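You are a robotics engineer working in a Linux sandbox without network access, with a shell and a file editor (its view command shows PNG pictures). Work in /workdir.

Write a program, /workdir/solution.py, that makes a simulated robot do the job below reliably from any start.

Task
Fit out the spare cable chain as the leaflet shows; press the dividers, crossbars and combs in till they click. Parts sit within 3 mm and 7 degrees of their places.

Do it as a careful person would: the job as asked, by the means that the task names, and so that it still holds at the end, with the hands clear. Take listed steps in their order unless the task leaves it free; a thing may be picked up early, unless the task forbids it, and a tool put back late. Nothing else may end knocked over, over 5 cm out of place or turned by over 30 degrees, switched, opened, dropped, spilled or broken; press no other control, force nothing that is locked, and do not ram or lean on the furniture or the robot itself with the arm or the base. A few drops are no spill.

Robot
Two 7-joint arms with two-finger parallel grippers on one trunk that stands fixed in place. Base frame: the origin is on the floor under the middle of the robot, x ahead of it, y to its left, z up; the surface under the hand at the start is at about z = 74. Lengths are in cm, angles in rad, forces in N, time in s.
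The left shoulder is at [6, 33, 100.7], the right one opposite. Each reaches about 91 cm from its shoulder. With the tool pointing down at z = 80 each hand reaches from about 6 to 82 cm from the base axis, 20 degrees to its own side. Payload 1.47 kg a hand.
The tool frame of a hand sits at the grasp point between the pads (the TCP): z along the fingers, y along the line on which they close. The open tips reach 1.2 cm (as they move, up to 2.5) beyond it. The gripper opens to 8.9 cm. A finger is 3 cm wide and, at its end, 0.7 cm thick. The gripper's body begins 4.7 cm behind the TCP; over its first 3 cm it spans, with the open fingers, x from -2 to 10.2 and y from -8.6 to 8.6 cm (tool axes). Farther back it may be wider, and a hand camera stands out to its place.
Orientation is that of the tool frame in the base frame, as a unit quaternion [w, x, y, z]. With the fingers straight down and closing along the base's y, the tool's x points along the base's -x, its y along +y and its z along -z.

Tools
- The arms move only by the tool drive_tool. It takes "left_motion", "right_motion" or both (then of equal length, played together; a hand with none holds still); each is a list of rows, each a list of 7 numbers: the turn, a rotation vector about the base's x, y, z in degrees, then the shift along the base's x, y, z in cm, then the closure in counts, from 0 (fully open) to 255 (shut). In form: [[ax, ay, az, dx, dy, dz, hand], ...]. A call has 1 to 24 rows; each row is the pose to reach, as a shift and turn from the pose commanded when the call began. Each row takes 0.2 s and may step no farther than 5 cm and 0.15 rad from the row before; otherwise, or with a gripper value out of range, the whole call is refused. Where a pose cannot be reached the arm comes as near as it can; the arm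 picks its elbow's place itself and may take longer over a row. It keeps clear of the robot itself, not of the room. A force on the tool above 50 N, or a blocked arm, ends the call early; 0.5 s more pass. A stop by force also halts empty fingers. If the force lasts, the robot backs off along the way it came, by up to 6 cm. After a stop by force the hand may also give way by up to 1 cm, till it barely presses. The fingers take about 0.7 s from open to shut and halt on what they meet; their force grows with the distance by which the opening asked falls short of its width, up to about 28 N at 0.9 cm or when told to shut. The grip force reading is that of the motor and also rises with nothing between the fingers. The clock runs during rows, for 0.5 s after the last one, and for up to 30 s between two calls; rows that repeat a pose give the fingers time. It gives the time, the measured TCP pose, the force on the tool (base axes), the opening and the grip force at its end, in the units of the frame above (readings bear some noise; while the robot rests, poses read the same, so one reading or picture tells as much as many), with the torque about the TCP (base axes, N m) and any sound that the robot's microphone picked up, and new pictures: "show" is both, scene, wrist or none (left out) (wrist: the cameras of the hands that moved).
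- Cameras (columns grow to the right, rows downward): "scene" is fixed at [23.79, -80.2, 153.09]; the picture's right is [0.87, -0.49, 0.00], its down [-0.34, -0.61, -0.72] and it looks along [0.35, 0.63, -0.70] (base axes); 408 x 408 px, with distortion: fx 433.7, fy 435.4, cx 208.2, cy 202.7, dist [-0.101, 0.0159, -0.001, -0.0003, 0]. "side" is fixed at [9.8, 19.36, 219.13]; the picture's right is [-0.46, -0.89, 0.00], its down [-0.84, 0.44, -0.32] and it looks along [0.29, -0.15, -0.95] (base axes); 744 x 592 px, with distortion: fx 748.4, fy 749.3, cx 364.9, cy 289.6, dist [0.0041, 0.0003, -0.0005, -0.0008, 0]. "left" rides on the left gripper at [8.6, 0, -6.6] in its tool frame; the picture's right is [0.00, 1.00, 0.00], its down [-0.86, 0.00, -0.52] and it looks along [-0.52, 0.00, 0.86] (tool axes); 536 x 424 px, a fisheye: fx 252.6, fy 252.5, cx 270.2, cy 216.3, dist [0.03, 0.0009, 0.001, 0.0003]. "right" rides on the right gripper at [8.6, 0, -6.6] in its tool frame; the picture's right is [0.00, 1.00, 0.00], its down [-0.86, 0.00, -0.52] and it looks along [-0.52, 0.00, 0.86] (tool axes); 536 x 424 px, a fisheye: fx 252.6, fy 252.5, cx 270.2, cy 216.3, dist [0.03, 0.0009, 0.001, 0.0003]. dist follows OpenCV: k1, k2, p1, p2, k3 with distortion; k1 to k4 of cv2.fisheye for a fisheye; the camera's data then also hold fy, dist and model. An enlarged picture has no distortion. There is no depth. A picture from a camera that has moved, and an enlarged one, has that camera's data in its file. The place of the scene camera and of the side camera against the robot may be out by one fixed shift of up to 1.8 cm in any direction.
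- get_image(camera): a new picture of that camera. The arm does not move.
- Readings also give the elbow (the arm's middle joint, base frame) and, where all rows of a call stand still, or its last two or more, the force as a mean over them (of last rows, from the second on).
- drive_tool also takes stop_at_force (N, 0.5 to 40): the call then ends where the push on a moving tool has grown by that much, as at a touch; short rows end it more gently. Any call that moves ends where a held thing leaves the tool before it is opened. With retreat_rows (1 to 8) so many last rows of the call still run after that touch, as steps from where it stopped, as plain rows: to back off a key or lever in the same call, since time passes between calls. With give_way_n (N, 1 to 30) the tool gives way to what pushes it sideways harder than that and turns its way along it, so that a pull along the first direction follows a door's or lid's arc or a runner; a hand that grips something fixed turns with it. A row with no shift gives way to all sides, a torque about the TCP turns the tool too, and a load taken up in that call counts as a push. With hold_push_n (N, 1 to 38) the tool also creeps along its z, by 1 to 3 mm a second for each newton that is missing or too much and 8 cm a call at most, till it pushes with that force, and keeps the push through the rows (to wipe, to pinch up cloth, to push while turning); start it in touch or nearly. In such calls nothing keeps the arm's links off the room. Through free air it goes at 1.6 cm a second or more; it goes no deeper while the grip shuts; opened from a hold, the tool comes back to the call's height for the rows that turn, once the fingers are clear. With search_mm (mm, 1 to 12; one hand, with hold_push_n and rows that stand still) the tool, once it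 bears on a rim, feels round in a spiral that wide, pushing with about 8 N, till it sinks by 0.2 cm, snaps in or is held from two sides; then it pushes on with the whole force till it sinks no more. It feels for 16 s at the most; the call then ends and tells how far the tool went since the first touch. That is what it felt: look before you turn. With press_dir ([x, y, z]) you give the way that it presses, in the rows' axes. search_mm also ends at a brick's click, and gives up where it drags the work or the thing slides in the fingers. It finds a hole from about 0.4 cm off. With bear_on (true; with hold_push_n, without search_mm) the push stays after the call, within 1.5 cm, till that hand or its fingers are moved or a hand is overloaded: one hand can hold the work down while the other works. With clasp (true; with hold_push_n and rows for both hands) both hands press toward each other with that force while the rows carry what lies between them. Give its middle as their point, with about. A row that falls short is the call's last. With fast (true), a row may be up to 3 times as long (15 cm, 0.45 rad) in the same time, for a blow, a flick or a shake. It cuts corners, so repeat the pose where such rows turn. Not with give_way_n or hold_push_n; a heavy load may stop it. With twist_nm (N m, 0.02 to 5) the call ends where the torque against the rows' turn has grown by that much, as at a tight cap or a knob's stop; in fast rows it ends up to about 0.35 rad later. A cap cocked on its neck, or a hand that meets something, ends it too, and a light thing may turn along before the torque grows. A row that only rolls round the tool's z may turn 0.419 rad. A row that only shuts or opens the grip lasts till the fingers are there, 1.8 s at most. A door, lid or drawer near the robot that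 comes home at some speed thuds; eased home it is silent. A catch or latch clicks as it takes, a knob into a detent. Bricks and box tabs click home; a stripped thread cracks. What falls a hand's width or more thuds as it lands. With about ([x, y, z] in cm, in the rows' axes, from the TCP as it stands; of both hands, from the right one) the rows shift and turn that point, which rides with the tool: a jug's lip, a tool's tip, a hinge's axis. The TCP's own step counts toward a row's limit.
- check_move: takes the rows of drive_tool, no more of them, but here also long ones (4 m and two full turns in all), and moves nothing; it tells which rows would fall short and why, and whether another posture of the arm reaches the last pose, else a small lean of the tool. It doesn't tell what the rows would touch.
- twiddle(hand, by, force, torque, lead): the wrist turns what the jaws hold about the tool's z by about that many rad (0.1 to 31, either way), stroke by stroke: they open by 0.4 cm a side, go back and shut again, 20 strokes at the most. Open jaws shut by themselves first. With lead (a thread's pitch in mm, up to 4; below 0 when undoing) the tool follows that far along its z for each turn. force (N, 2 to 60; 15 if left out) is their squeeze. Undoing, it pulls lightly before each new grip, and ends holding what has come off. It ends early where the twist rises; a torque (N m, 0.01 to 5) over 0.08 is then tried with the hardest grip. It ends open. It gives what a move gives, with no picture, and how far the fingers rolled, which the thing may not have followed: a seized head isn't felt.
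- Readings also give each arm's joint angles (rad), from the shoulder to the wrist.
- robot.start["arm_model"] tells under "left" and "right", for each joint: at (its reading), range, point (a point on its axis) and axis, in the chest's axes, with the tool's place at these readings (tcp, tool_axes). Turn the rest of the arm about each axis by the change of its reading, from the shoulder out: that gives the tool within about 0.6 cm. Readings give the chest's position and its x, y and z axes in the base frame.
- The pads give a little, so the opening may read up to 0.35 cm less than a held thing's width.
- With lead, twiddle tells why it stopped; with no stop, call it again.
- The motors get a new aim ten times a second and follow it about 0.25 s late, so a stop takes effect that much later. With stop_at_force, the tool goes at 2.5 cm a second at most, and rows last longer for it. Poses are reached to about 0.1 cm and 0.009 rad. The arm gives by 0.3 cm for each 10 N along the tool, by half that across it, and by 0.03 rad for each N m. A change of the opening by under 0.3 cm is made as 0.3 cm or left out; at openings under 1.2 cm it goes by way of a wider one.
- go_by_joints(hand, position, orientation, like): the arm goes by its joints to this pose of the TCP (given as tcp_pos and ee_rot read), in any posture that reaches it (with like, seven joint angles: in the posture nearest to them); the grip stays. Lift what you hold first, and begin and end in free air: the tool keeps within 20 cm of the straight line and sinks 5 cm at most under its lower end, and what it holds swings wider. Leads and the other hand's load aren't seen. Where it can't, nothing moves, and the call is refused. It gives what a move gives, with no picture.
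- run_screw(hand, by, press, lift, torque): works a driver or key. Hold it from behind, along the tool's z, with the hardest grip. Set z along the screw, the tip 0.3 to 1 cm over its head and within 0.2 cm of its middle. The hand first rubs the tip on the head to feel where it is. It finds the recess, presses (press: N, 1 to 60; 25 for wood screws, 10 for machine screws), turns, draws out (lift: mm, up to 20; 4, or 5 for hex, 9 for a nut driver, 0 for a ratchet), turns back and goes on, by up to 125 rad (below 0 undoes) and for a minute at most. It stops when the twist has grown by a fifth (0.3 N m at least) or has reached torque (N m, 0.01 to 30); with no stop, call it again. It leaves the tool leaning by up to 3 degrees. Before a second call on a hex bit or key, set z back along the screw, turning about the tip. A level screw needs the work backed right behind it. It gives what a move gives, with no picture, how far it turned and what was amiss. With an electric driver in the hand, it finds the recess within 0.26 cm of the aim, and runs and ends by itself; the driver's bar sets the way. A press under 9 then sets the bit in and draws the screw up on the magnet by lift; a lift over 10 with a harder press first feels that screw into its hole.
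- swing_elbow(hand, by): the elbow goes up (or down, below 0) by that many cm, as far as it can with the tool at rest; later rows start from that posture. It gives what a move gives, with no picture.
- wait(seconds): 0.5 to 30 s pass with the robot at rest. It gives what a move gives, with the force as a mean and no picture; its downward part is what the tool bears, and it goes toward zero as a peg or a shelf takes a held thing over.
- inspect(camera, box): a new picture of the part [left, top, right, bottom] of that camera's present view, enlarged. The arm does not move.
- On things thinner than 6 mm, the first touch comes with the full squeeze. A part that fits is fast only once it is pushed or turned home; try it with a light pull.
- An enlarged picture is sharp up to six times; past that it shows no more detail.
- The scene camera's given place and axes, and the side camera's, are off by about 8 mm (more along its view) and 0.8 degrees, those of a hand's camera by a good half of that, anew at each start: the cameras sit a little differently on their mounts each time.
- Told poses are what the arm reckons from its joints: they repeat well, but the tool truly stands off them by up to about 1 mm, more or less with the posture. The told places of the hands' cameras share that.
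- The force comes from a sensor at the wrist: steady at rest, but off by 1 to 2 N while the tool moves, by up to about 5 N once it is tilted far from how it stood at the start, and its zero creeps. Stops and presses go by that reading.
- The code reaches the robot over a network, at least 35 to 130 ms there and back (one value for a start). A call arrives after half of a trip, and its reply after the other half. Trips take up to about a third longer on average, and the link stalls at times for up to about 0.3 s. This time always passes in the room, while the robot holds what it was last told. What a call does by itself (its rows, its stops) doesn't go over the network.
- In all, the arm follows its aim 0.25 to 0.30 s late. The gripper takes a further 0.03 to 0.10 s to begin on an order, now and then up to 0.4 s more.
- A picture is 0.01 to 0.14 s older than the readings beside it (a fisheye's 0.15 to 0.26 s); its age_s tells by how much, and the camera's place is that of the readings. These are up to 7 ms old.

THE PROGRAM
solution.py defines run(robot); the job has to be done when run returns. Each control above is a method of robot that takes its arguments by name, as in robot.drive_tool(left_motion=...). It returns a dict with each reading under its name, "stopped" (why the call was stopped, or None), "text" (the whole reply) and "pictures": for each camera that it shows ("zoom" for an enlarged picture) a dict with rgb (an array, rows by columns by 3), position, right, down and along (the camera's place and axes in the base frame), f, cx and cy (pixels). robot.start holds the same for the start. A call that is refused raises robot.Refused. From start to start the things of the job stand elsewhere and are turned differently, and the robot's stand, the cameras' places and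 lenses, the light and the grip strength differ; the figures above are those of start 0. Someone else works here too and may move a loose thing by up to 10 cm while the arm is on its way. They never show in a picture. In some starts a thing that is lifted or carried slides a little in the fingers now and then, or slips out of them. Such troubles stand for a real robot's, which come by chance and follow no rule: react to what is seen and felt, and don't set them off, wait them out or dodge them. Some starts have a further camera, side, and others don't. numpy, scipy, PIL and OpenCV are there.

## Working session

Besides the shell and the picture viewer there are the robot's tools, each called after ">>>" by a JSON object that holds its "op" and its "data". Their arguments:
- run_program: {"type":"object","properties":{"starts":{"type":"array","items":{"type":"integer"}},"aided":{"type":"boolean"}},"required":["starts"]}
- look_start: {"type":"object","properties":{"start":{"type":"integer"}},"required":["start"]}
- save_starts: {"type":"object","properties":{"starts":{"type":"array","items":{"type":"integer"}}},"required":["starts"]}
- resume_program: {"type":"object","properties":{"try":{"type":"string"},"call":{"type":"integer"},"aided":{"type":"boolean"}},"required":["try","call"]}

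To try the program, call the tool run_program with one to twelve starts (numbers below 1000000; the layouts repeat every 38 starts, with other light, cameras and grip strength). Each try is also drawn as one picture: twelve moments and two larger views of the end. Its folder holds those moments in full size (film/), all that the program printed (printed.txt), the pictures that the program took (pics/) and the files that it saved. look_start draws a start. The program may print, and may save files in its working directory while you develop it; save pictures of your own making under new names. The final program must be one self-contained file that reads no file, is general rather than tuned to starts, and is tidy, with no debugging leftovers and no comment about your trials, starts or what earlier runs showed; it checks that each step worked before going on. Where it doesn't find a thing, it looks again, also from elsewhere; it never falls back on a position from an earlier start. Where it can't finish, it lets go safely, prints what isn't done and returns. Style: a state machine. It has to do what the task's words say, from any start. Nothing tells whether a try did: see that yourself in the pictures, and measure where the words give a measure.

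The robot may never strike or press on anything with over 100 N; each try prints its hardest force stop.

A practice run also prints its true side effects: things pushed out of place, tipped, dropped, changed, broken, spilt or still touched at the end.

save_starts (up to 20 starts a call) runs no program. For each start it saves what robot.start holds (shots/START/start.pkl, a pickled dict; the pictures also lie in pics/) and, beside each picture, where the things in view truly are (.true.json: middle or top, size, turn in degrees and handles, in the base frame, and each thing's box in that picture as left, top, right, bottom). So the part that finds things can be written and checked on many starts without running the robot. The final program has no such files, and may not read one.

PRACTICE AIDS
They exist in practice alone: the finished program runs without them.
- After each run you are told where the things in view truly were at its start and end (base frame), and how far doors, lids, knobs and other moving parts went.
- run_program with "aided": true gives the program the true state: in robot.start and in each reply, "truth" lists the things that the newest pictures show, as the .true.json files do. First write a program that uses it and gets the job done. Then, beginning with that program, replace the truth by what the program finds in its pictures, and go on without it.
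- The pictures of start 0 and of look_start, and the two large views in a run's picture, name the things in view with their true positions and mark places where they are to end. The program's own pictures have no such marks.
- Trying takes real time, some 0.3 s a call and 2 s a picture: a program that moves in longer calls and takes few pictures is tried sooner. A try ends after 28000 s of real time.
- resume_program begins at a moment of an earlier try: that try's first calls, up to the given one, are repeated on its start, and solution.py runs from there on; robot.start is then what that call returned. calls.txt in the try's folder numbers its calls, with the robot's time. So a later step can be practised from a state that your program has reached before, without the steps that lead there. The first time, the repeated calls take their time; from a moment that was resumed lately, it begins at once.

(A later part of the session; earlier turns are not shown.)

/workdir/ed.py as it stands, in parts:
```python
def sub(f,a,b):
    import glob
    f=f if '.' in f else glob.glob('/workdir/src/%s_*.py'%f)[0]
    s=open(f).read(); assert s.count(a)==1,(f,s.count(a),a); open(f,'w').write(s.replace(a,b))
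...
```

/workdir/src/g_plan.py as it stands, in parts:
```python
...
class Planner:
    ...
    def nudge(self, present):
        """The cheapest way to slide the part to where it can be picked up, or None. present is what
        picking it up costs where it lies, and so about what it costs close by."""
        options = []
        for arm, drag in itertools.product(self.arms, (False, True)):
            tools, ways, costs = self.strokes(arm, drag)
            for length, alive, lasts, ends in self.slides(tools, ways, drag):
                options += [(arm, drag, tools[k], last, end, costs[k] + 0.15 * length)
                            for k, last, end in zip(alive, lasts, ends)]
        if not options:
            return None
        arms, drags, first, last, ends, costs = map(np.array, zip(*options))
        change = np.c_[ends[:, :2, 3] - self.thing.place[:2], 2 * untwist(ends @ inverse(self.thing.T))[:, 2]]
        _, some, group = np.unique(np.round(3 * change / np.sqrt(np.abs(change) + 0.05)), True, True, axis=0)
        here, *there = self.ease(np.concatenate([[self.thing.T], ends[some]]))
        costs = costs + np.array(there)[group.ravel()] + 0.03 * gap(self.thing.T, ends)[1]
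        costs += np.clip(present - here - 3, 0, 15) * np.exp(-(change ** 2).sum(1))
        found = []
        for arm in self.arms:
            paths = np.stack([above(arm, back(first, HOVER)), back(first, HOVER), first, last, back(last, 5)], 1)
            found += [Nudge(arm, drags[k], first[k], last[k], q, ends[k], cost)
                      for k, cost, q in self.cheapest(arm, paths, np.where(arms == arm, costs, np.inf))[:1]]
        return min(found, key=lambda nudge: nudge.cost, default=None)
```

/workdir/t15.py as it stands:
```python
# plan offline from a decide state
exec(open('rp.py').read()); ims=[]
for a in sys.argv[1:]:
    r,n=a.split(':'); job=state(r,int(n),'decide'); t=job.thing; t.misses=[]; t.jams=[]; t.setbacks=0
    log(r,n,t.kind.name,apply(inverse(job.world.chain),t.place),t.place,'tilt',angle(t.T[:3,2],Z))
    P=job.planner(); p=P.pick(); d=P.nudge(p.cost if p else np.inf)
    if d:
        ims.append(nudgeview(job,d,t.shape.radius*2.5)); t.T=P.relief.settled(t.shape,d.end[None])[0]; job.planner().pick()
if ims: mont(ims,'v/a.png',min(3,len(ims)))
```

```bash
cd /workdir && cat src/h_job.py
```

```text
# ---------------------------------------------------------------------------
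# The job, as a state machine: each state is a method that returns the next one.
# ---------------------------------------------------------------------------
ORDER = (DIVIDERS, SHELVES, CROSSBARS, COMBS)
ENTRY = {DIVIDERS: 0.65, SHELVES: 1.8, CROSSBARS: 0.7, COMBS: 0.65}     # height over its seat at which a part enters
# Places (x, y to the arm's own side) and forward leans of the camera for a survey, and shifts for further ones.
SPOTS = np.array([(60, 42, 12), (76, 42, 22), (76, 14, 22), (60, 14, 12), (43, 14, 9), (43, 42, 9)], float)
SPOT_SHIFTS = np.array([(0, 0, 0), (-6, -13, 0), (-3, 9, 8)], float)
PRESSES = (8, 14, 19, 24, 28, 32, 36)   # N
TRIALS = ((0.13, 0), (-0.13, 0), (0, 0.2), (0, -0.2), (0.26, 0), (-0.26, 0))    # shifts for a shelf that does not enter
PATIENCE = 20       # setbacks in a row before the job is given up


class Job:
    def __init__(self, robot):
        self.link = Link(robot)
        self.arms = [Arm(self.link, hand) for hand in HANDS]
        self.world = World()
        self.state = self.calibrate
        self.thing = self.arm = self.plan = self.seat = None
        self.surveys = self.fresh_surveys = self.setbacks = self.clicks = self.pops = 0

    def run(self):
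        while self.state:
            try:
                self.state = self.state()
            except Setback as setback:
                print(f"{self.state.__name__}: {setback}")
                self.setbacks += 1
                if self.thing:
                    self.thing.setbacks += 1
                self.state = self.recover if self.setbacks < PATIENCE + 6 else None
            self.heed_pops()
        for kind in ORDER:
            if self.open_seats(kind):
                print(f"Not done: {len(self.open_seats(kind))} x {kind.name}")

    # -- what is to be done ---------------------------------------------------
    def open_seats(self, kind):
        taken = [thing.seat for thing in self.world.of(kind) if thing.seat is not None]
        return [seat for seat in SEATS[kind] if all(gap(seat, other)[0] > 1 for other in taken)]

    def due(self):
        """The kind of part whose turn it is."""
        return next((kind for kind in ORDER if self.open_seats(kind)), None)

    def heed_pops(self):
        """A pop tells that one of the clicked parts near the hand has come loose."""
        if self.link.pops > self.pops:
            self.pops, self.clicks = self.link.pops, self.link.clicks
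            for thing in self.world.things:
                if thing.seat is not None and thing.kind is not SHELVES:
                    thing.shaken |= bool(np.linalg.norm((thing.T - self.arm.T)[:2, 3]) < thing.shape.radius + 3)

    def planner(self, thing=None):
        thing = thing or self.thing
        ready = thing.kind is self.due() and not set(self.world.strays()) - {thing}
        return Planner(self.world, self.arms, thing, self.open_seats(thing.kind) if ready else [])

    # -- getting about --------------------------------------------------------
    def other(self, arm):
        return self.arms[self.arms.index(arm) - 1]

    def rise(self, arm):
        if arm.aim[2, 3] < SAFE - 1.5:
            arm.glide(above(arm, arm.aim))

    def swing(self, arm, goal, q):
        """Go to the goal by the joints; by way of another posture if something is in the way."""
        joints, relief = arm.joints, self.world.relief(arm.load)

        def clear(first, last):
            poses = joints.forward(np.linspace(first, last, 24))[0][2:-2]
            load = apply(poses @ arm.hold, arm.load.shape.skin(1.0)) if arm.load else poses[:, :3, 3]
            return (relief.clearance(load, 1.2).min() > 1.5
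                    and fits_in(relief, raised(poses, -1.5), arm.opening, 1.0).all())

        vias = RANDOM.normal(arm.q + RANDOM.uniform(0.1, 0.9, (600, 1)) * (q - arm.q), RANDOM.uniform(0.1, 0.5, (600, 1)))
        vias = np.clip(vias, joints.low + 0.2, joints.high - 0.2)
        stops = joints.forward(vias)[0]
        costs = sum(gap(T, stops)[0] + 10 * np.linalg.norm(vias - angles, axis=1) for T, angles in ((arm.T, arm.q), (goal, q)))
        usable = (stops[:, 2, 3] > SAFE + 3) & (stops[:, 0, 3] > 32) & (joints.stretch(stops) < joints.SPAN - 1)
        ways = [[]] + [[(stops[k], vias[k])] for k in np.argsort(costs) if usable[k]]
        refusals = 0
        for way in ways:
            way = way + [(goal, q)]
            postures = [arm.q] + [angles for _, angles in way]
            if refusals < 5 and all(map(clear, postures, postures[1:])):
                try:
                    for T, angles in way:
                        arm.swing(T, angles)
                    return
                except Refusal:
                    refusals += 1
        raise Setback(f"the {arm.hand} arm finds no free way")

    def travel(self, arm, goal, q=None, alone=True):
        """Take the arm to a pose at a safe height, with the other one out of its way."""
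        if alone:
            self.park(self.other(arm))
        self.rise(arm)
        if q is None:
            (q,), (strain,) = arm.joints.postures(goal[None, None])
            if not np.isfinite(strain):
                raise Setback(f"the {arm.hand} arm cannot reach its goal")
        self.swing(arm, goal, q)

    def park(self, arm):
        if gap(arm.aim, arm.home)[0] > 1:
            self.travel(arm, arm.home, alone=False)

    def visit(self, arm, spot):
        x, y, lean = spot
        turned = HALF_TURN @ turn(Y, lean) @ DOWN
        self.travel(arm, shift(np.array([x, y * arm.side, TABLE + 39]) - apply(turned, MOUNT[:3, 3])) @ turned)

    # -- states: looking ------------------------------------------------------
    def calibrate(self):
        for arm in self.arms[::-1]:
            for spot in SPOTS[[5, 0, 4, 1]]:
                if arm.mount is MOUNT:
                    self.visit(arm, spot)
                    arm.calibrate()
        return self.survey

    def survey(self):
        views = []
        for arm in self.arms:
            own = []
            for spot in SPOTS + SPOT_SHIFTS[self.surveys % len(SPOT_SHIFTS)]:
                self.visit(arm, spot)
                own += [arm.picture(box_) for box_ in ((85, 15, 315, 245), (225, 15, 455, 245))]
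            arm.white = table_colour([view.rgb for view in own])
            views += [View(view.rgb, view.f, view.centre, view.T, view.blockers, arm.white) for view in own]
        self.surveys += 1
        self.fresh_surveys += 1
        self.world.update(views)
        return self.choose

    def choose(self):
        """Settle on the next part: one that has come loose or lies in the chain, else the handiest that is due."""
        world, kind = self.world, self.due()
        self.thing = next((thing for thing in world.things if thing.shaken), None)
        if self.setbacks >= PATIENCE:
            return self.finish
        if self.thing:
            return self.revisit
        if kind is None:
            return self.finish
        wanted = world.strays() or [thing for thing in world.of(kind) if thing.seat is None]
        if self.fresh_surveys < (0 if not world.missing() else 2 if wanted else 4):
            return self.survey
        if not wanted:
            return self.finish
        self.thing = min(wanted, key=lambda thing: 2 * thing.setbacks + 6 * bool(world.burdens(thing))
                         + world.crowding(thing) - thing.place[2])
        return self.locate

    def look_at(self, radii):
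        """Close views of the part from two sides; one pair for each radius."""
        thing, planner = self.thing, self.planner()
        points = apply(thing.T, thing.shape.skin(thing.shape.radius / 3))
        lookouts = [(arm, found) for arm in self.arms for found in [planner.lookout(arm, thing.place, points)] if found]
        if not lookouts:
            raise Setback(f"no view of the {thing.kind.name}")
        arm, (poses, q, _) = min(lookouts, key=lambda entry: entry[1][2] - 0.01 * entry[0].side * thing.place[1])
        self.arm = arm
        self.travel(arm, poses[0], q)
        for radius in radii:
            views = []
            for T in poses:
                arm.glide(T)
                views.append(arm.zoom(thing.place, thing.shape.radius + radius))
            yield views
            poses = poses[::-1]

    def locate(self):
        if self.setbacks >= PATIENCE:
            return self.finish
        expected = self.thing.place
        for views in self.look_at((5, 13)):
            if self.world.relocate(self.thing, views):
                if np.linalg.norm(self.thing.place - expected) < 2.5:
                    return self.decide
                self.setbacks += 0.25
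                return self.locate
        self.world.things.remove(self.thing)
        self.world.vanished.append(self.thing)
        self.world.update(views)
        self.fresh_surveys = 1
        raise Setback(f"the {self.thing.kind.name} is not where it was")

    def decide(self):
        """Plan how to get hold of the part, or first shift it or take off what lies over it."""
        thing, planner = self.thing, self.planner()
        if self.clicked() and apart(thing.shape, thing.T, self.world.chain @ self.seat) < 0.6:
            return self.check
        for burden in self.world.burdens(thing):
            if burden.setbacks <= thing.setbacks:
                self.thing = burden
                self.setbacks += 0.25
                return self.locate
        pick = planner.pick()
        cost = pick.cost - 4 * (not planner.seats) if pick else np.inf
        nudge = planner.nudge(cost) if cost > 10 else None
        cover = self.world.cover(thing)
        if cover and cost > 10 and min(cost, nudge.cost if nudge else cost) + 2 * self.setbacks > 22:
            cover.seat, cover.clipped, self.thing = None, True, cover
            return self.locate
        if nudge and nudge.cost + 7 < cost + thing.setbacks:
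            self.plan = nudge
            return self.nudge
        if pick is None:
            raise Setback(f"no way to get at the {thing.kind.name}")
        self.plan = pick
        return self.pick

    def approach(self, arm, tool, q, opening):
        """Stop short of a tool pose at the part, and look whether it is still as it was. Gives the
        pose, corrected by what the arm's own camera sees."""
        thing, self.arm = self.thing, arm
        self.travel(arm, above(arm, back(tool, HOVER)), q)
        arm.jaws(opening)
        arm.glide(back(tool, HOVER))
        view = arm.zoom(thing.place, thing.shape.radius + 2.5)
        fit = self.world.verify(thing, thing.T, view, [0.17, 0.17, 0.04])
        if fit is None:
            return tool
        if fit.score < 0.45 or apart(thing.shape, fit.T, thing.T) > 0.7:
            raise Setback(f"the {thing.kind.name} does not lie as it did")
        return fit.T @ inverse(thing.T) @ tool

    # -- states: getting hold of a part ---------------------------------------
    def pick(self):
        thing, plan = self.thing, self.plan
        arm = plan.arm
        thing.misses.append(thing.T @ plan.grasp)
        tool = self.approach(arm, thing.T @ plan.grasp, plan.q, plan.opening)
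        arm.glide(back(tool, 3.0))
        if arm.move(tool, 0.3, stop_at_force=5) and gap(arm.T, tool)[0] > 0.25:
            raise Setback(f"the fingers met something on their way to the {thing.kind.name}")
        if plan.pinch.rate(plan.grasp[None])[0][0] < 0.45:
            arm.touch_down(back(tool, -0.3), plan.pinch.dip(plan.opening) - 0.05)
        arm.grip(thing, plan.pinch, inverse(arm.T) @ tool @ inverse(plan.grasp))
        if arm.move(raised(arm.aim, 4), 0.5, stop_at_force=35 if thing.clipped else 12):
            raise Setback(f"the {thing.kind.name} is caught or has slipped")
        self.rise(arm)
        thing.misses, thing.jams, thing.clipped = [], [], False
        return self.measure

    def nudge(self):
        """Slide the part to an open place with the shut finger tips."""
        thing, plan = self.thing, self.plan
        arm = plan.arm
        thing.misses.append(plan.first)
        tool = self.approach(arm, plan.first, plan.q, 0)
        arm.glide(back(tool, 3.0))
        if arm.move(back(tool, 0.25 + 0.25 * plan.drag), 0.3, stop_at_force=4):
            raise Setback(f"the fingers met something near the {thing.kind.name}")
        arm.touch_down(back(tool, -0.2 - 0.3 * plan.drag), 0.04 * (not plan.drag))
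        start, way = arm.T, (plan.last - plan.first)[:3, 3]
        length = np.linalg.norm(way)
        if plan.drag:
            arm.drag(plan.last @ inverse(plan.first) @ start)
        else:
            arm.move(shift(way + 0.3 * unit(way)) @ arm.aim, 0.4 if length > 3 else 0.2, stop_at_force=6)
        share = (arm.T - start)[:3, 3] @ way / length ** 2
        if share < 0.7:
            thing.jams.append(way)
        thing.T = blend(thing.T, plan.end, share)
        arm.move(shift(-0.3 * (not plan.drag) * unit(way)) @ back(arm.T, 0.1))
        arm.glide(back(arm.aim, 4))
        self.setbacks += 0.5
        return self.locate

    def measure(self):
        """See how the part sits in the hand, and choose what to do with it."""
        arm, planner = self.arm, self.planner()
        arm.measure()
        grasp = inverse(arm.hold)
        bite, _, cost = arm.pinch.rate(grasp[None])
        cost = setting_cost(self.thing.kind, arm.pinch, grasp[None], bite, cost, 1.5)
        costs, seats = planner.settings(arm, arm.pinch, grasp[None], cost, -0.15)
        if np.isfinite(costs[0]):
            self.seat = seats[0]
            return self.carry
        self.plan = planner.passing(arm, arm.pinch, grasp) if planner.seats else None
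        return self.hand_over if self.plan else self.lay

    def hand_over(self):
        _, pinch, taking, (part, q_giver, q_taker) = self.plan
        thing, giver, taker = self.thing, self.arm, self.other(self.arm)
        giving = part @ inverse(giver.hold)
        self.travel(giver, giving, q_giver)
        giver.measure()
        part = giver.T @ giver.hold
        taker.jaws(pinch.width + 1.0)
        self.travel(taker, shift(0, 8 * taker.side, 0) @ back(part @ taking, 7), q_taker, alone=False)
        taker.glide(back(part @ taking, 5))
        view = taker.zoom(part[:3, 3], thing.shape.radius + 1.5).reduced(1, gripper(giver.T, giver.opening))
        fit = fit_edges(thing.shape, best_shift(thing.shape, part, [view], [0.12] * 3, 0.06), [view],
                        (0.15, 0.12, 0.08, 0.06, 0.05), belief(part, [0.02] * 3 + [0.08] * 3))
        if fit.score > 0.45:
            part = fit.T
        taker.glide(back(part @ taking, 3))
        if taker.move(part @ taking, 0.3, stop_at_force=5):
            taker.glide(back(taker.aim, 6))
            raise Setback("the hands met")
        try:
            taker.grip(thing, pinch, inverse(taking))
        except Setback:
            taker.glide(back(taker.aim, 6))
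            raise
        self.arm = taker
        giver.release(1.0)
        giver.glide(back(giver.aim, 6))
        giver.glide(shift(0, 8 * giver.side, 0) @ giver.aim)
        self.park(giver)
        return self.measure

    def leave(self, arm):
        """Open the jaws, and take the part to lie on whatever is under them."""
        thing = arm.load
        thing.T = self.world.relief(thing).settled(thing.shape, (arm.T @ arm.hold)[None])[0]
        arm.release(1.0)

    def lay(self):
        """Lay the part down at an open place that both arms reach."""
        arm = self.arm
        found = self.planner().laying(arm, inverse(arm.hold))
        if not found:
            raise Setback(f"no place to lay the {self.thing.kind.name} down")
        part, q = found
        tool = part @ inverse(arm.hold)
        self.travel(arm, above(arm, tool), q)
        arm.glide(raised(tool, 1.2))
        arm.move(raised(tool, -0.1), 0.15, stop_at_force=4)
        self.leave(arm)
        arm.glide(back(arm.aim, 4))
        self.setbacks += 0.5
        self.thing.lays += 1
        return self.locate if self.planner().seats else self.choose

    # -- states: putting it in ------------------------------------------------
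    def seated(self):
        """The tool's pose with the held part at its seat."""
        return self.world.chain @ self.seat @ inverse(self.arm.hold)

    def carry(self):
        arm = self.arm
        tool = self.seated()
        over = above(arm, tool)
        self.travel(arm, over, arm.joints.postures(np.array([[over, tool]]))[0][0])
        return self.align

    def align(self):
        """Over the seat, see the chain and the part with the same camera."""
        arm, world = self.arm, self.world
        for height in (7.0, 2.5):
            arm.glide(raised(self.seated(), ENTRY[self.thing.kind] + height))
            place = (world.chain @ self.seat)[:3, 3]
            world.refit_chain([arm.zoom(place, 9)], place, self.thing)
            if height > 5:
                arm.measure()
        return self.insert

    def proud(self):
        """How high the held part is over its seat."""
        return (self.arm.T @ self.arm.hold - self.world.chain @ self.seat)[2, 3]

    def clicked(self):
        return self.link.clicks > self.clicks

    def feel(self):
        """Feel for the place with the held part. Tells whether it sank in or is held from two sides."""
        touch = self.proud()
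        held = self.arm.move(self.arm.aim, hold_push_n=8, search_mm=5, press_dir=[0, 0, -1])
        self.arm.relax()
        return self.proud() < (0.6 if held or self.proud() < touch - 0.3 else 0.4)

    def sink(self):
        """Let the held part, which touches its place, slide in; feel for the place if it does not."""
        for force in (8, 9, 10):
            if self.proud() < 0.3 or self.clicked() or self.arm.bear(force):
                break
        return self.proud() < 0.3 or self.clicked() or self.feel()

    def insert(self):
        """Lower the part into its place. A shelf, which could lever the dividers out, is not pressed: if
        it comes down on them it is lifted and tried a little to one side."""
        arm, shelf = self.arm, self.thing.kind is SHELVES
        self.clicks = self.link.clicks
        for x, y in ((0, 0), *TRIALS[:shelf * len(TRIALS)]):
            goal = shift(x, y, 0) @ self.seated()
            arm.glide(raised(goal, ENTRY[self.thing.kind] + 0.4))
            arm.move(raised(goal, -0.2), 0.12, stop_at_force=5)
            if self.proud() < 0.4 or (not shelf and self.sink()) or self.clicked():
                return self.let_go if shelf else self.press
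            arm.glide(raised(arm.aim, ENTRY[self.thing.kind] + 0.4 - self.proud()))
        raise Setback(f"the {self.thing.kind.name} does not go in")

    def force_home(self):
        """Press straight down, harder and harder, till there is a click or the tool slips."""
        arm, start = self.arm, self.arm.T
        for force in PRESSES:
            if self.clicked() or gap(start, arm.T)[0] > 0.6 or arm.bear(force):
                break
        arm.move(arm.T)
        arm.relax()

    def press(self):
        """Press the held part home. If it does not give at all, it may stand on the rim after all."""
        touch = self.proud()
        self.force_home()
        if not self.clicked() and self.proud() > touch - 0.3:
            self.feel()
            self.force_home()
        return self.let_go

    def let_go(self):
        arm = self.arm
        self.thing.T = self.world.chain @ self.seat
        arm.release(0.6)
        arm.glide(back(arm.aim, 2.5), 1.0)
        arm.glide(raised(arm.aim, 5))
        return self.check

    def in_place(self, views):
        thing = self.thing
        fits = filter(None, (self.world.verify(thing, thing.T, view, [0.1, 0.1, 0.08]) for view in views))
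        return any(fit.score > 0.55 and apart(thing.shape, fit.T, thing.T) < 0.45 for fit in fits)

    def check(self):
        """See that the part sits in its place, and that it has clicked."""
        arm, thing = self.arm, self.thing
        if not self.in_place([arm.zoom(thing.place, thing.shape.radius + 1.5)]):
            views = next(self.look_at((4,)))
            self.world.refit_chain(views, thing.place, thing)
            thing.T = self.world.chain @ self.seat
            if not self.in_place(views):
                raise Setback(f"the {thing.kind.name} is not in its place")
        if thing.kind is not SHELVES and not self.clicked():
            return self.push
        thing.seat, self.setbacks, self.clicks = self.seat, 0, self.link.clicks
        return self.choose

    def revisit(self):
        """Go back to a fitted part that may have come loose, unless another one covers it."""
        thing = self.thing
        if not self.planner().pushing():
            thing.shaken = False
            return self.choose
        self.seat, thing.seat = thing.seat, None
        self.clicks = self.link.clicks
        if not self.in_place(next(self.look_at((4,)))):
            thing.shaken = False
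            raise Setback(f"the {thing.kind.name} has left its place")
        return self.push

    def push(self):
        """Press a part that stands in its place home with the shut finger tips."""
        thing, shaken = self.thing, self.thing.shaken
        thing.shaken = False
        found = self.planner().pushing()
        if not found:
            raise Setback(f"no way to press the {thing.kind.name}")
        self.arm, tool, q = found
        tool = self.approach(self.arm, tool, q, 0)
        self.arm.glide(raised(tool, 3))
        self.arm.glide(raised(tool, 0.8))
        if self.arm.move(raised(tool, -0.3), 0.12, stop_at_force=5) and (self.arm.T - tool)[2, 3] < 0.5:
            self.force_home()
        self.arm.glide(raised(self.arm.aim, 7.5))
        if shaken:
            self.clicks = -1    # one that was fast all along takes the push without a sound
        if not self.clicked():
            raise Setback(f"the {thing.kind.name} does not click")
        return self.check

    # -- states: after a setback, and at the end ------------------------------
    def recover(self):
        """Draw back, and go on from whatever is the case."""
        lost = False
        for arm in self.arms:
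            arm.aim = arm.T
            if arm.load:
                arm.jaws(0)
                lost = arm.opening < 0.15
                if lost:
                    self.leave(arm)
            if arm.aim[2, 3] < SAFE - 1.5:
                arm.glide(raised(arm.aim, 2) if arm.load else back(arm.aim, 3), 1.0)
                self.rise(arm)
        self.arm = next((arm for arm in self.arms if arm.load), self.arm)
        if self.arm and self.arm.load:
            if self.setbacks >= PATIENCE + 2 or self.thing.setbacks % 5 == 0:
                return self.put_down
            return self.measure if self.thing.setbacks % 5 < 3 and self.setbacks < PATIENCE else self.lay
        if self.setbacks % 5 >= 4 and not lost:
            return self.survey
        return self.locate if self.thing in self.world.things and (lost or self.thing.setbacks % 2) else self.choose

    def put_down(self):
        """Lower whatever the hand holds straight down till it rests, and let go."""
        arm = self.arm
        arm.move(raised(arm.aim, TABLE - arm.aim[2, 3]), 0.4, stop_at_force=4)
        self.leave(arm)
        arm.glide(raised(arm.aim, 4))
        return self.locate

    def finish(self):
        for arm in self.arms:
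            self.park(arm)
        return None


def run(robot):
    Job(robot).run()
```

```bash
cd /workdir && cat src/e_world.py
```

```text
# ---------------------------------------------------------------------------
# What stands and lies on the table
# ---------------------------------------------------------------------------
TABLE = 74.0
AREA = np.array([[15.0, -66.0], [102.0, 68.0]])     # corners of a field that holds the table's top
PLANAR = [0.002, 0.002, 0.2, 1.5, 1.5, 0.05]        # play of a thing that stands on it
PATCH_CELL = 0.25
LEVELS = (1.2, 3.0, 5.8)                            # heights over the table at which parts are looked for


class Kind:
    """A sort of thing. rests: the ways in which it lies on a flat top."""

    def __init__(self, name, shape, colour, count, rests=()):
        self.name, self.shape, self.colour, self.count, self.rests = name, shape, colour, count, rests


DIVIDERS = Kind("divider", DIVIDER, "grey", 4, [turn(X, 97), turn(Y, 90)])
SHELVES = Kind("shelf", SHELF, "yellow", 2, [np.eye(4)])
CROSSBARS = Kind("crossbar", CROSSBAR, "blue", 5, [np.eye(4), turn(Y, 180), turn(Y, 90)])
COMBS = Kind("comb", COMB, "orange", 2, [turn(Y, 90)])
PARTS = (SHELVES, COMBS, CROSSBARS, DIVIDERS)
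FIXTURES = (Kind("leaflet", LEAFLET, None, 1), Kind("divider holder", DIVIDER_HOLDER, "wood", 1),
            Kind("comb holder", COMB_HOLDER, "wood", 1))


class Thing:
    def __init__(self, kind, T):
        self.kind, self.shape, self.T = kind, kind.shape, T
        self.seat = None        # once it is fitted
        self.shaken = False     # whether it may have come loose since
        self.clipped = False    # whether it has to be pulled out of its clips
        self.setbacks = 0
        self.lays = 0           # how often it has been laid aside
        self.misses = []        # the tool poses with which it could not be picked up
        self.jams = []          # the ways in which it could not be shoved

    @property
    def place(self):
        return self.T[:3, 3]


class Relief:
    """A height map of some bodies on the table."""
    CELL = 0.15

    def __init__(self, bodies, floor=TABLE):
        self.heights = np.full(np.ceil((AREA[1] - AREA[0]) / self.CELL).astype(int)[::-1], floor, np.float32)
        self.grown = {0: self.heights}
        for shape, T in bodies:
            for corners, faces in zip(shape.solids, shape.faces):
                tops = faces @ inverse(T)
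                tops = tops[tops[:, 2] > 0.1]
                tops = -tops / tops[:, 2:3]
                corners = apply(T, corners)
                slopes = np.c_[tops[:, :2] * self.CELL, tops[:, :2] @ AREA[0] + tops[:, 3]]
                paint(self.heights, (corners[:, :2] - AREA[0]) / self.CELL,
                      np.vstack([slopes, [0, 0, corners[:, 2].max()]]))

    def clearance(self, points, margin=0.0):
        """How high the points lie over whatever is within margin of them sideways (below 0: pared by that much)."""
        cells = round(margin / self.CELL)
        if cells not in self.grown:
            disc = cv2.getStructuringElement(cv2.MORPH_ELLIPSE, (2 * abs(cells) + 1,) * 2)
            self.grown[cells] = (cv2.dilate if cells > 0 else cv2.erode)(self.heights, disc)
        rows, columns = self.heights.shape
        u, v = (np.clip((points[..., k] - (AREA[0, k] - self.CELL / 2)) / self.CELL, 0, n - 1).astype(np.int32)
                for k, n in ((0, columns), (1, rows)))
        return points[..., 2] - self.grown[cells].take(v * columns + u)

    def settled(self, shape, poses):
        """The poses, raised or lowered till the shape rests on the relief."""
        poses = poses.copy()
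        poses[:, 2, 3] -= self.clearance(apply(poses, shape.skin(shape.radius / 3))).min(1)
        return poses

    def rested(self, shape, T):
        """The pose, tipped and lowered till the shape bears on three points round its centre of mass."""
        points, middle = apply(T, shape.skin(shape.radius / 14)), apply(T, shape.middle)
        sunk = -self.clearance(points, -0.15)
        planes = ConvexHull(np.c_[(points - middle)[:, :2], sunk][sunk < 0.6], qhull_options="QJ").equations
        planes = planes[planes[:, 2] > 0.1]
        x, y, _, lift = -(planes / planes[:, 2:3])[np.argmax(planes[:, 3] / planes[:, 2])]
        return shift(middle + lift * Z) @ twist([y, -x, 0, 0, 0, 0]) @ shift(-middle) @ T


def patches(views, colour, height, least):
    """The patches of a colour in the plane at that height, as arrays of points, the largest first."""
    xs, ys = (np.arange(a, b, PATCH_CELL) for a, b in AREA.T)
    grid = np.stack(np.broadcast_arrays(xs[:, None], ys, height), -1)
    tinted, seen = np.zeros((2, *grid.shape[:2]))
    for view in views:
        reach = view.on_plane(box((0, view.size[0]), (0, view.size[1]), 0)[:, :2], height)[:, :2]
        low, high = (np.maximum((bound - AREA[0]) / PATCH_CELL, 0).astype(int) for bound in (reach.min(0), reach.max(0)))
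        part = np.s_[low[0]:high[0], low[1]:high[1]]
        if grid[part].size:
            shown = view.shows(grid[part])
            tinted[part] += shown * sample(view.tint(colour), view.project(grid[part]))
            seen[part] += shown
    mask = cv2.morphologyEx((tinted > 0.4 * seen + 0.01).astype(np.uint8), cv2.MORPH_OPEN, np.ones((2, 2), np.uint8))
    count, labels = cv2.connectedComponents(cv2.dilate(mask, np.ones((3, 3), np.uint8)))
    labels *= mask
    sizes = np.bincount(labels.ravel(), minlength=count) * PATCH_CELL ** 2
    return [grid[labels == k] for k in 1 + np.argsort(-sizes[1:]) if sizes[k] >= least]


def rectangle(points, sides):
    """The pose of the rectangle (sides along its x and y) that covers most of the points, and their area."""
    best = (0, None)
    size = np.round(np.array(sides) / PATCH_CELL).astype(int)
    for T in turn(Z, np.arange(-90, 90, 2.0)):
        flat = (points @ T[:3, :3])[:, :2]
        low = flat.min(0)
        bins = [np.arange(a, b + 2 * PATCH_CELL, PATCH_CELL) for a, b in zip(low, flat.max(0))]
        counts = np.histogram2d(*flat.T, bins)[0].astype(np.float32)
        covered = cv2.boxFilter(counts, -1, tuple(map(int, size[::-1])), normalize=False, borderType=cv2.BORDER_CONSTANT)
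        if covered.max() > best[0]:
            middle = np.argwhere(covered >= 0.998 * covered.max()).mean(0)
            best = covered.max(), T @ shift(low + (middle + 0.25) * PATCH_CELL, 0)
    return best[1], best[0] * PATCH_CELL ** 2


class World:
    def __init__(self):
        self.chain = self.anchor = None     # the chain's pose: as the latest close view shows it, and as surveyed
        self.things = []
        self.vanished = []                  # the parts that a close look did not find again

    def of(self, kind):
        return [thing for thing in self.things if thing.kind is kind]

    def loose(self):
        return [thing for thing in self.things if thing.kind in PARTS and thing.seat is None]

    def missing(self):
        return self.chain is None or any(len(self.of(kind)) < kind.count for kind in PARTS + FIXTURES)

    def strays(self):
        """The loose parts that lie in or on the chain."""
        return [thing for thing in self.loose() if
                (np.abs(apply(inverse(self.chain) @ thing.T, thing.shape.skin(1.0))[:, :2]) < [5.2, 20.5]).all(1).any()]

    def burdens(self, thing):
        """The loose parts that lie on top of this one."""
        own = Relief([(thing.shape, thing.T)], TABLE - 9)
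        return [other for other in self.loose() if other is not thing and other.place[2] > thing.place[2]
                and (own.clearance(apply(other.T, other.shape.skin(0.4))) < 8).mean() > 0.04]

    def cover(self, thing):
        """The fitted crossbar that is most in the way of a part in the chain, or None."""
        bars = [bar for bar in self.of(CROSSBARS) if bar.seat is not None and thing in self.strays()
                and abs(apply(inverse(bar.T), thing.place)[0]) < 0.8 * PITCH and bar.place[2] > thing.place[2]]
        return min(bars, key=lambda bar: np.linalg.norm(bar.place - thing.place), default=None)

    def crowding(self, thing):
        """How high, on average, the things round a part stand over the table."""
        points = apply(thing.T, thing.shape.skin(1.0))
        return (points[:, 2] - self.relief(thing).clearance(points, 2.4)).mean() - TABLE

    def bodies(self, skip=None, near=None, within=0.0):
        found = [(thing.shape, thing.T) for thing in self.things if thing is not skip]
        if self.chain is not None:
            found += [(CHAIN_FLOOR, self.chain), (CHAIN_WALLS, self.chain)]
        return [(shape, T) for shape, T in found
                if near is None or np.linalg.norm(T[:3, 3] - near) < shape.radius + within]

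    def relief(self, skip=None):
        return Relief(self.bodies(skip))

    def best_views(self, views, shape, T, scale, count, skip=None, slack=1.5):
        """Cuts of the views that show most of the shape at T."""
        points = apply(T, shape.skin(shape.radius / 3))
        blockers = self.bodies(skip, T[:3, 3], shape.radius + 12)
        rated = []
        for view in sorted(views, key=lambda v: -v.holds(v.project(points)).mean())[:count + 3]:
            cut = view.cut(T[:3, 3], shape.radius + slack, scale, blockers)
            if cut:
                share = cut.shows(points, 0.5).mean()
                rated.append((share, share * view.scale(T[:3, 3]) ** 0.5 * unit(view.eye - T[:3, 3])[2], cut))
        return [cut for share, _, cut in sorted(rated, key=lambda r: -r[1]) if share > 0.2][:count]

    def update(self, views):
        """Check what is known against views of (part of) the table, and look for what is missing."""
        if self.chain is None and not self.find_chain(views):
            return
        self.things = [thing for thing in self.things if thing.seat is not None or self.confirm(thing, views)]
        for kind in FIXTURES:
            if not self.of(kind):
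                self.find_fixture(kind, views)
        for least, level, kind in itertools.product((0.7, 0.5), LEVELS, PARTS):
            while len(self.of(kind)) < kind.count and self.find_parts(kind, views, level, least):
                pass

    def confirm(self, thing, views):
        """Whether the thing may still be where it was."""
        shape = thing.shape
        cuts = self.best_views(views, shape, thing.T, 14, 2, thing)
        points = apply(thing.T, shape.skin(shape.radius / 3))
        if not cuts or cuts[0].shows(points, 0.5).mean() < 0.6:
            return True
        spread = [0.1] * 3 + [0.3] * 3 if thing.kind.rests else PLANAR
        fit = fit_edges(shape, thing.T, cuts, (0.4, 0.25, 0.15, 0.1), belief(thing.T, spread), 0.1)
        if fit.score > 0.5 and apart(shape, fit.T, thing.T) > 0.4:
            thing.T = fit.T
        return fit.score > 0.5

    def verify(self, thing, T, view, spread):
        """The fit of a thing in one close view, within about the spread (base axes) of T; None if
        the view shows too little of it."""
        cut = view.cut(T[:3, 3], thing.shape.radius + 1.5, 40, self.bodies(thing, T[:3, 3], 15))
        if not cut or cut.shows(apply(T, thing.shape.skin(thing.shape.radius / 5)), 0.5).mean() < 0.3:
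            return None
        T = best_shift(thing.shape, T, [cut], spread, 0.06)
        fit = fit_edges(thing.shape, T, [cut], (0.15, 0.12, 0.08, 0.06, 0.05), belief(T, [0.03] * 3 + list(spread)))
        fit.score = 0.8 * fit.score + 0.2 * colour_merit(thing.shape, fit.T, cut, cut.tint(thing.kind.colour))
        return fit

    def relocate(self, thing, views):
        """Refine a loose part's pose, and what stands near it, on close views; if it has been moved, look
        for it on the patches of its colour round about. Tells whether it is there."""
        shape, kind = thing.shape, thing.kind
        if (np.abs(apply(inverse(self.chain), thing.place)[:2]) < [11, 25]).all():
            self.refit_chain(views, thing.place, None)
        ground, best = Ground(self, thing), Fit(thing.T, 0.0, 0)

        def refine(guess):
            nonlocal best
            cuts = self.best_views(views, shape, guess, 30, 2, thing)
            if cuts and all(apart(shape, guess, other.T) > 1 for other in self.of(kind) if other is not thing):
                fit = ground.fit(kind, guess, cuts, [cut.tint(kind.colour) for cut in cuts])
                best = fit if fit.score > best.score else best

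        def seek(patch):
            fresh = self.fit_patch(kind, patch, views, ground, thing)
            if fresh:
                refine(fresh.T)

        refine(thing.T)
        seek(apply(thing.T, shape.skin(0.5)))
        if best.score < 0.65 or apart(shape, best.T, thing.T) > 0.5:
            for level in LEVELS:
                for patch in self.unexplained(kind, views, level, thing) if level == LEVELS[0] or best.score < 0.65 else ():
                    if np.linalg.norm(patch.mean(0) - thing.place) < 13 and best.score < 0.85:
                        seek(patch)
            seek(apply(best.T, shape.skin(0.5)))
        if best.score > 0.5:
            thing.T = face_up(shape, best.T, self.best_views(views, shape, best.T, 30, 2, thing))
            thing.score = best.score
        return best.score > 0.5

    def refit_chain(self, views, place, skip):
        """Refine the chain's pose on what close views show of it round a place."""
        blockers = [body for body in self.bodies(skip, place, 20) if body[0] is not CHAIN_FLOOR]
        cuts = list(filter(None, (view.cut(place, 10, 30, blockers) for view in views)))
        start = best_shift(CHAIN_FLOOR, self.anchor, cuts, [0.25, 0.25, 0.08], 0.07)
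        fit = fit_edges(CHAIN_FLOOR, start, cuts, (0.12, 0.1, 0.08, 0.06, 0.05),
                        belief(self.anchor, [0.002, 0.002, 0.004, 0.2, 0.2, 0.05]), 0.03 * (len(cuts) > 1))
        good = fit.score > 0.35 and fit.count > 60
        if good:
            self.chain = fit.T
            for thing in self.things:
                if thing.seat is not None:
                    thing.T = self.chain @ thing.seat
        return good

    def find_chain(self, views):
        fits = []
        for patch in patches([view.reduced(0.4) for view in views], "black", TABLE + 2.5, 150):
            guess, area = rectangle(patch, (11.6, 40.7))
            if area > 0.6 * len(patch) * PATCH_CELL ** 2 and guess[0, 3] > AREA[0, 0] + 15:
                guess = shift(0, 0, TABLE) @ guess
                cuts = self.best_views(views, CHAIN_FLOOR, guess, 12, 6)
                for start in guess @ pose(pos=[[-1, 0, 0], [0, 0, 0], [1, 0, 0]]):
                    walled = [cut.reduced(1, [(CHAIN_WALLS, start)]) for cut in cuts]
                    fits.append(fit_edges(CHAIN_FLOOR, start, walled, (1.2, 0.8, 0.5, 0.3, 0.15, 0.1),
                                          belief(start, PLANAR), 0.05))
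        fit = max(fits, key=lambda f: f.score, default=None)
        if fit and fit.score > 0.35:
            self.chain = self.anchor = pose(fit.T[:3, :3], [*fit.T[:2, 3], TABLE])
        return self.chain is not None

    def find_fixture(self, kind, views):
        shape, guesses = kind.shape, []
        if kind.colour:
            sides = np.ptp(shape.corners, axis=0)[:2]
            small = [view.reduced(0.4, self.bodies()) for view in views]
            for patch in patches(small, kind.colour, TABLE + 1.3, 0.5 * sides.prod()):
                T, area = rectangle(patch, sides)
                if area > 0.55 * sides.prod():
                    guesses += list(shift(0, 0, TABLE) @ T @ shape.alike)
        else:
            spots = [[x, y, TABLE] for x in np.arange(80, 102, 1.5) for y in np.arange(-30, 35, 2.0)]
            grid = (pose(pos=spots)[:, None] @ turn(Z, np.arange(-21, 22, 3.0))).reshape(-1, 4, 4)
            cuts = self.best_views(views, shape, shift(np.mean(spots, 0)), 3, 6, slack=15)
            guesses = search(shape, grid, cuts, PLANAR, None, 60, 3, 4.0) if cuts else []
        fits = [fit_edges(shape, T, self.best_views(views, shape, T, 10, 4), (0.8, 0.5, 0.3, 0.15, 0.1),
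                          belief(T, PLANAR), 0.3) for T in guesses]
        fit = max(fits, key=lambda f: f.score, default=None)
        if fit and fit.score > (0.3 if kind.colour else 0.45):
            self.things.append(Thing(kind, fit.T))
            self.things[-1].score = fit.score

    def unexplained(self, kind, views, level, skip=None):
        """The patches of a part's colour, at that level, that none of the known parts accounts for."""
        level += kind is SHELVES
        small = [view.reduced(0.5, [body for body in self.bodies() if body[0] in (LEAFLET, CHAIN_WALLS)]) for view in views]
        taken = Relief([(thing.shape, thing.T) for thing in self.of(kind) if thing is not skip], TABLE - 1)
        smallest = 0.1 * kind.shape.radius ** 2
        rest = [patch[taken.clearance(patch, 0.9) > level + 0.5]
                for patch in patches(small, kind.colour, TABLE + level, smallest)[:kind.count + 8]]
        return [patch for patch in rest if len(patch) * PATCH_CELL ** 2 > smallest]

    def find_parts(self, kind, views, level, least):
        """Fit the part to the unexplained patches of its colour, and keep the fits that score at least
        that much, or more where one has vanished before. Tells whether there were any."""
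        ground, known = Ground(self), len(self.things)
        fits = [self.fit_patch(kind, patch, views, ground) for patch in self.unexplained(kind, views, level)]
        for fit in sorted(filter(None, fits), key=lambda f: -f.score):
            free = all(apart(kind.shape, fit.T, other.T) > 1.5 for other in self.of(kind))
            doubt = sum(0.1 for other in self.vanished if other.kind is kind and gap(other.T, fit.T)[0] < 3)
            if DEBUG: print("   cand", kind.name, level, fit.T[:3, 3].round(1), "%.2f" % fit.score, fit.terms)
            if fit.score > min(least + doubt, 0.7) and free and len(self.of(kind)) < kind.count:
                self.things.append(Thing(kind, fit.T))
                self.things[-1].score = fit.score
        return len(self.things) > known

    def fit_patch(self, kind, patch, views, ground, skip=None):
        """The likeliest pose of a part on a patch: lying flat if that fits well, else leaning."""
        shape, middle = kind.shape, patch.mean(0)
        doubt = 0.15 + 0.5 * max(0.0, shape.radius - np.linalg.norm(patch - middle, axis=1).max())
        cuts = self.best_views(views, shape, shift(middle), 14, 3, skip, np.ptp(patch, axis=0).max() / 4 + doubt)
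        if not cuts:
            return None
        tints = [cut.tint(kind.colour) for cut in cuts]
        rounds = [(np.repeat(turn(Z, np.arange(0, 360, 6.0)) @ rest, 30, 0), ground.fixed, 60) for rest in kind.rests]
        rounds.append((pose(Rotation.random(8000, RANDOM).as_matrix()), ground.whole, 200))
        best = None
        for turns, relief, keep in rounds:
            spots = middle + (patch[RANDOM.choice(len(patch), len(turns))] - middle) * RANDOM.random((len(turns), 1))
            guesses = relief.settled(shape, pose(pos=RANDOM.normal(spots, doubt)) @ turns)
            for guess in search(shape, guesses, cuts[:2], [0.3] * 3 + [0.5] * 3, tints[:2], keep, 3, 1.5):
                fit = ground.fit(kind, guess, cuts, tints)
                best = fit if best is None or fit.score > best.score else best
            if best.score > 0.8:
                break
        return best


class Ground:
    """What a loose part may rest on: the fixtures, or these and the other parts."""

    def __init__(self, world, skip=None):
        loose = [thing.shape for thing in world.things if thing.kind in PARTS]
        self.fixed = Relief([body for body in world.bodies() if body[0] not in loose])
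        self.whole = world.relief(skip)

    def unrest(self, shape, T):
        """By how much (cm) the shape at T sinks into the fixtures, or lacks support round its centre of mass."""
        points = apply(T, shape.skin(shape.radius / 8))
        ways = turn(Z, np.arange(0, 360, 30.0))[:, :3, 0]
        beyond = (points - apply(T, shape.middle)) @ ways.T > -0.1
        lacking = np.where(beyond, self.whole.clearance(points, 0.15)[:, None], 9).min(0).max()
        return max(lacking - 0.15, -np.percentile(self.fixed.clearance(points), 4) - 0.15, 0)

    def fit(self, kind, guess, cuts, tints):
        """Refine a loose part's pose, both free and laid flat, and rate how well it fits and rests."""
        shape = kind.shape
        reaches = np.geomspace(0.35, 1.8 / max(cut.scale(guess[:3, 3]) for cut in cuts), 5)
        points = apply(guess, shape.skin(shape.radius / 3))
        level_ground = np.ptp(points[:, 2] - self.whole.clearance(points, 0.3)) < 0.1
        priors = [(belief(guess, [0.15] * 3 + [0.3] * 3), 0.15 if level_ground else 0.03)]
        for rank, rest in enumerate(kind.rests):
            ups = (rest @ shape.alike)[:, 2, :3] @ guess[:3, :3].T
            up = ups[ups[:, 2].argmax()]
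            if angle(up, Z) < 35:
                level = turn(np.cross(up, Z), angle(up, Z))[:3, :3]
                flat = self.fixed.settled(shape, pose(level @ guess[:3, :3], guess[:3, 3])[None])[0]
                priors.append((belief(flat, [0.005, 0.005, 0.2, 0.5, 0.5, 0.05]), 0.05 * (rank > 0)))

        def rated(prior, odds):
            fit = fit_edges(shape, prior[0], cuts, reaches, prior, 0.05)
            colour = np.mean([colour_merit(shape, fit.T, cut, tint) for cut, tint in zip(cuts, tints)])
            fit.terms = np.round([fit.score, colour, self.unrest(shape, fit.T), odds], 2)
            fit.score = 0.7 * fit.score + 0.3 * colour - 0.25 * min(self.unrest(shape, fit.T), 1) - odds
            return fit

        fits = [rated(*prior) for prior in priors]
        if not level_ground and fits[0].score > 0.45 and self.unrest(shape, fits[0].T) < 0.3:
            T = fits[0].T
            for _ in range(2):
                resting = self.fixed.rested(shape, T)
                if apart(shape, resting, T) > 0.7:
                    break
                fits.append(rated(belief(resting, [0.01, 0.01, 0.2, 0.5, 0.5, 0.02]), 0))
                T = fits[-1].T
            fits[0].score -= 0.06 * any(apart(shape, fits[0].T, fit.T) < 0.5 for fit in fits[1:])
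        best = max(fits, key=lambda f: f.score)
        heights = np.append(self.fixed.clearance(apply(best.T, shape.skin(shape.radius / 8)), -0.15), 0)
        best.T = shift(0, 0, max(-np.percentile(heights[heights > -0.5], 4) - 0.04, 0)) @ best.T
        return best


DEBUG = False
```

```bash
cd /workdir && time python t15.py 46_116:145 46_118:327 46_116:448 2>&1 | cut -c1-220
```

```text
46_116 145 divider [ -3.2  -13.48   1.56] [58.22  1.43 75.55] tilt 71.95271767262622
    pick right pass pinch4 cost 12.4 gap 0.5 tilt 29 bite 0.24 (1.5s)
    nudge ('cost 7.4', 'left', 'shove', array([-0.9, -0.5]), 'tilt 3', 'moves', array([0., 0.]), 'turn 0') (2.3s)
    pick right pass pinch4 cost 12.4 gap 0.5 tilt 29 bite 0.24 (0.5s)
46_118 327 shelf [  5.39 -28.27   2.12] [ 61.87 -23.21  76.12] tilt 0.03569049058856498
    pick right lay pinch1 cost 12.0 gap 1.3 tilt 0 bite 0.24 (0.3s)
    nudge ('cost 6.4', 'right', 'shove', array([ 0.9, -1.5]), 'tilt 13', 'moves', array([ 0.3, -0.7]), 'turn 18') (3.5s)
    pick right lay pinch0 cost 9.7 gap 1.3 tilt 15 bite 0.50 (0.5s)
46_116 448 divider [ -3.66 -12.76   1.44] [57.78  2.16 75.42] tilt 88.31609824511942
    pick right pass pinch4 cost 9.3 gap 1.3 tilt 14 bite 0.32 (1.5s)
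    nudge ('cost 5.6', 'left', 'drag', array([2., 0.]), 'tilt 2', 'moves', array([2., 0.]), 'turn 0') (2.5s)
    pick right pass pinch0 cost 5.9 gap 0.5 tilt 5 bite 0.93 (16.8s)
real	0m30.860s
user	0m27.517s
sys	0m3.042s
```

```bash
cd /workdir && cat ed.py && python - <<'E'
exec(open('ed.py').read())
sub('g',"""        costs += np.clip(present - here - 3, 0, 15) * np.exp(-(change ** 2).sum(1))
""","""        moved = np.linalg.norm(change, axis=1)
        costs += np.where(moved > 0.25, np.clip(present - here - 3, 0, 15) * np.exp(-moved ** 2), np.inf)
""")
E
time python t15.py 46_116:145 46_118:327 2>&1 | cut -c1-220
```

```text
def sub(f,a,b):
    import glob
    f=f if '.' in f else glob.glob('/workdir/src/%s_*.py'%f)[0]
    s=open(f).read(); assert s.count(a)==1,(f,s.count(a),a); open(f,'w').write(s.replace(a,b))
def between(f,a,b,new):
    import glob
    f=f if '.' in f else glob.glob('/workdir/src/%s_*.py'%f)[0]
    s=open(f).read(); assert s.count(a)==1,(f,s.count(a),a); i=s.index(a); j=s.index(b,i+1) if b else len(s); open(f,'w').write(s[:i]+new+s[j:])
46_116 145 divider [ -3.2  -13.48   1.56] [58.22  1.43 75.55] tilt 71.95271767262622
    pick right pass pinch4 cost 12.4 gap 0.5 tilt 29 bite 0.24 (1.8s)
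    nudge ('cost 7.9', 'right', 'shove', array([-0.9,  0.5]), 'tilt 9', 'moves', array([-0.2,  0.2]), 'turn 5') (2.7s)
    pick right pass pinch4 cost 9.4 gap 1.3 tilt 29 bite 0.32 (3.4s)
46_118 327 shelf [  5.39 -28.27   2.12] [ 61.87 -23.21  76.12] tilt 0.03569049058856498
    pick right lay pinch1 cost 12.0 gap 1.3 tilt 0 bite 0.24 (0.3s)
    nudge ('cost 6.4', 'right', 'shove', array([ 0.9, -1.5]), 'tilt 13', 'moves', array([ 0.3, -0.7]), 'turn 18') (3.7s)
    pick right lay pinch0 cost 9.7 gap 1.3 tilt 15 bite 0.50 (0.4s)
real	0m14.019s
user	0m11.762s
sys	0m1.497s
```

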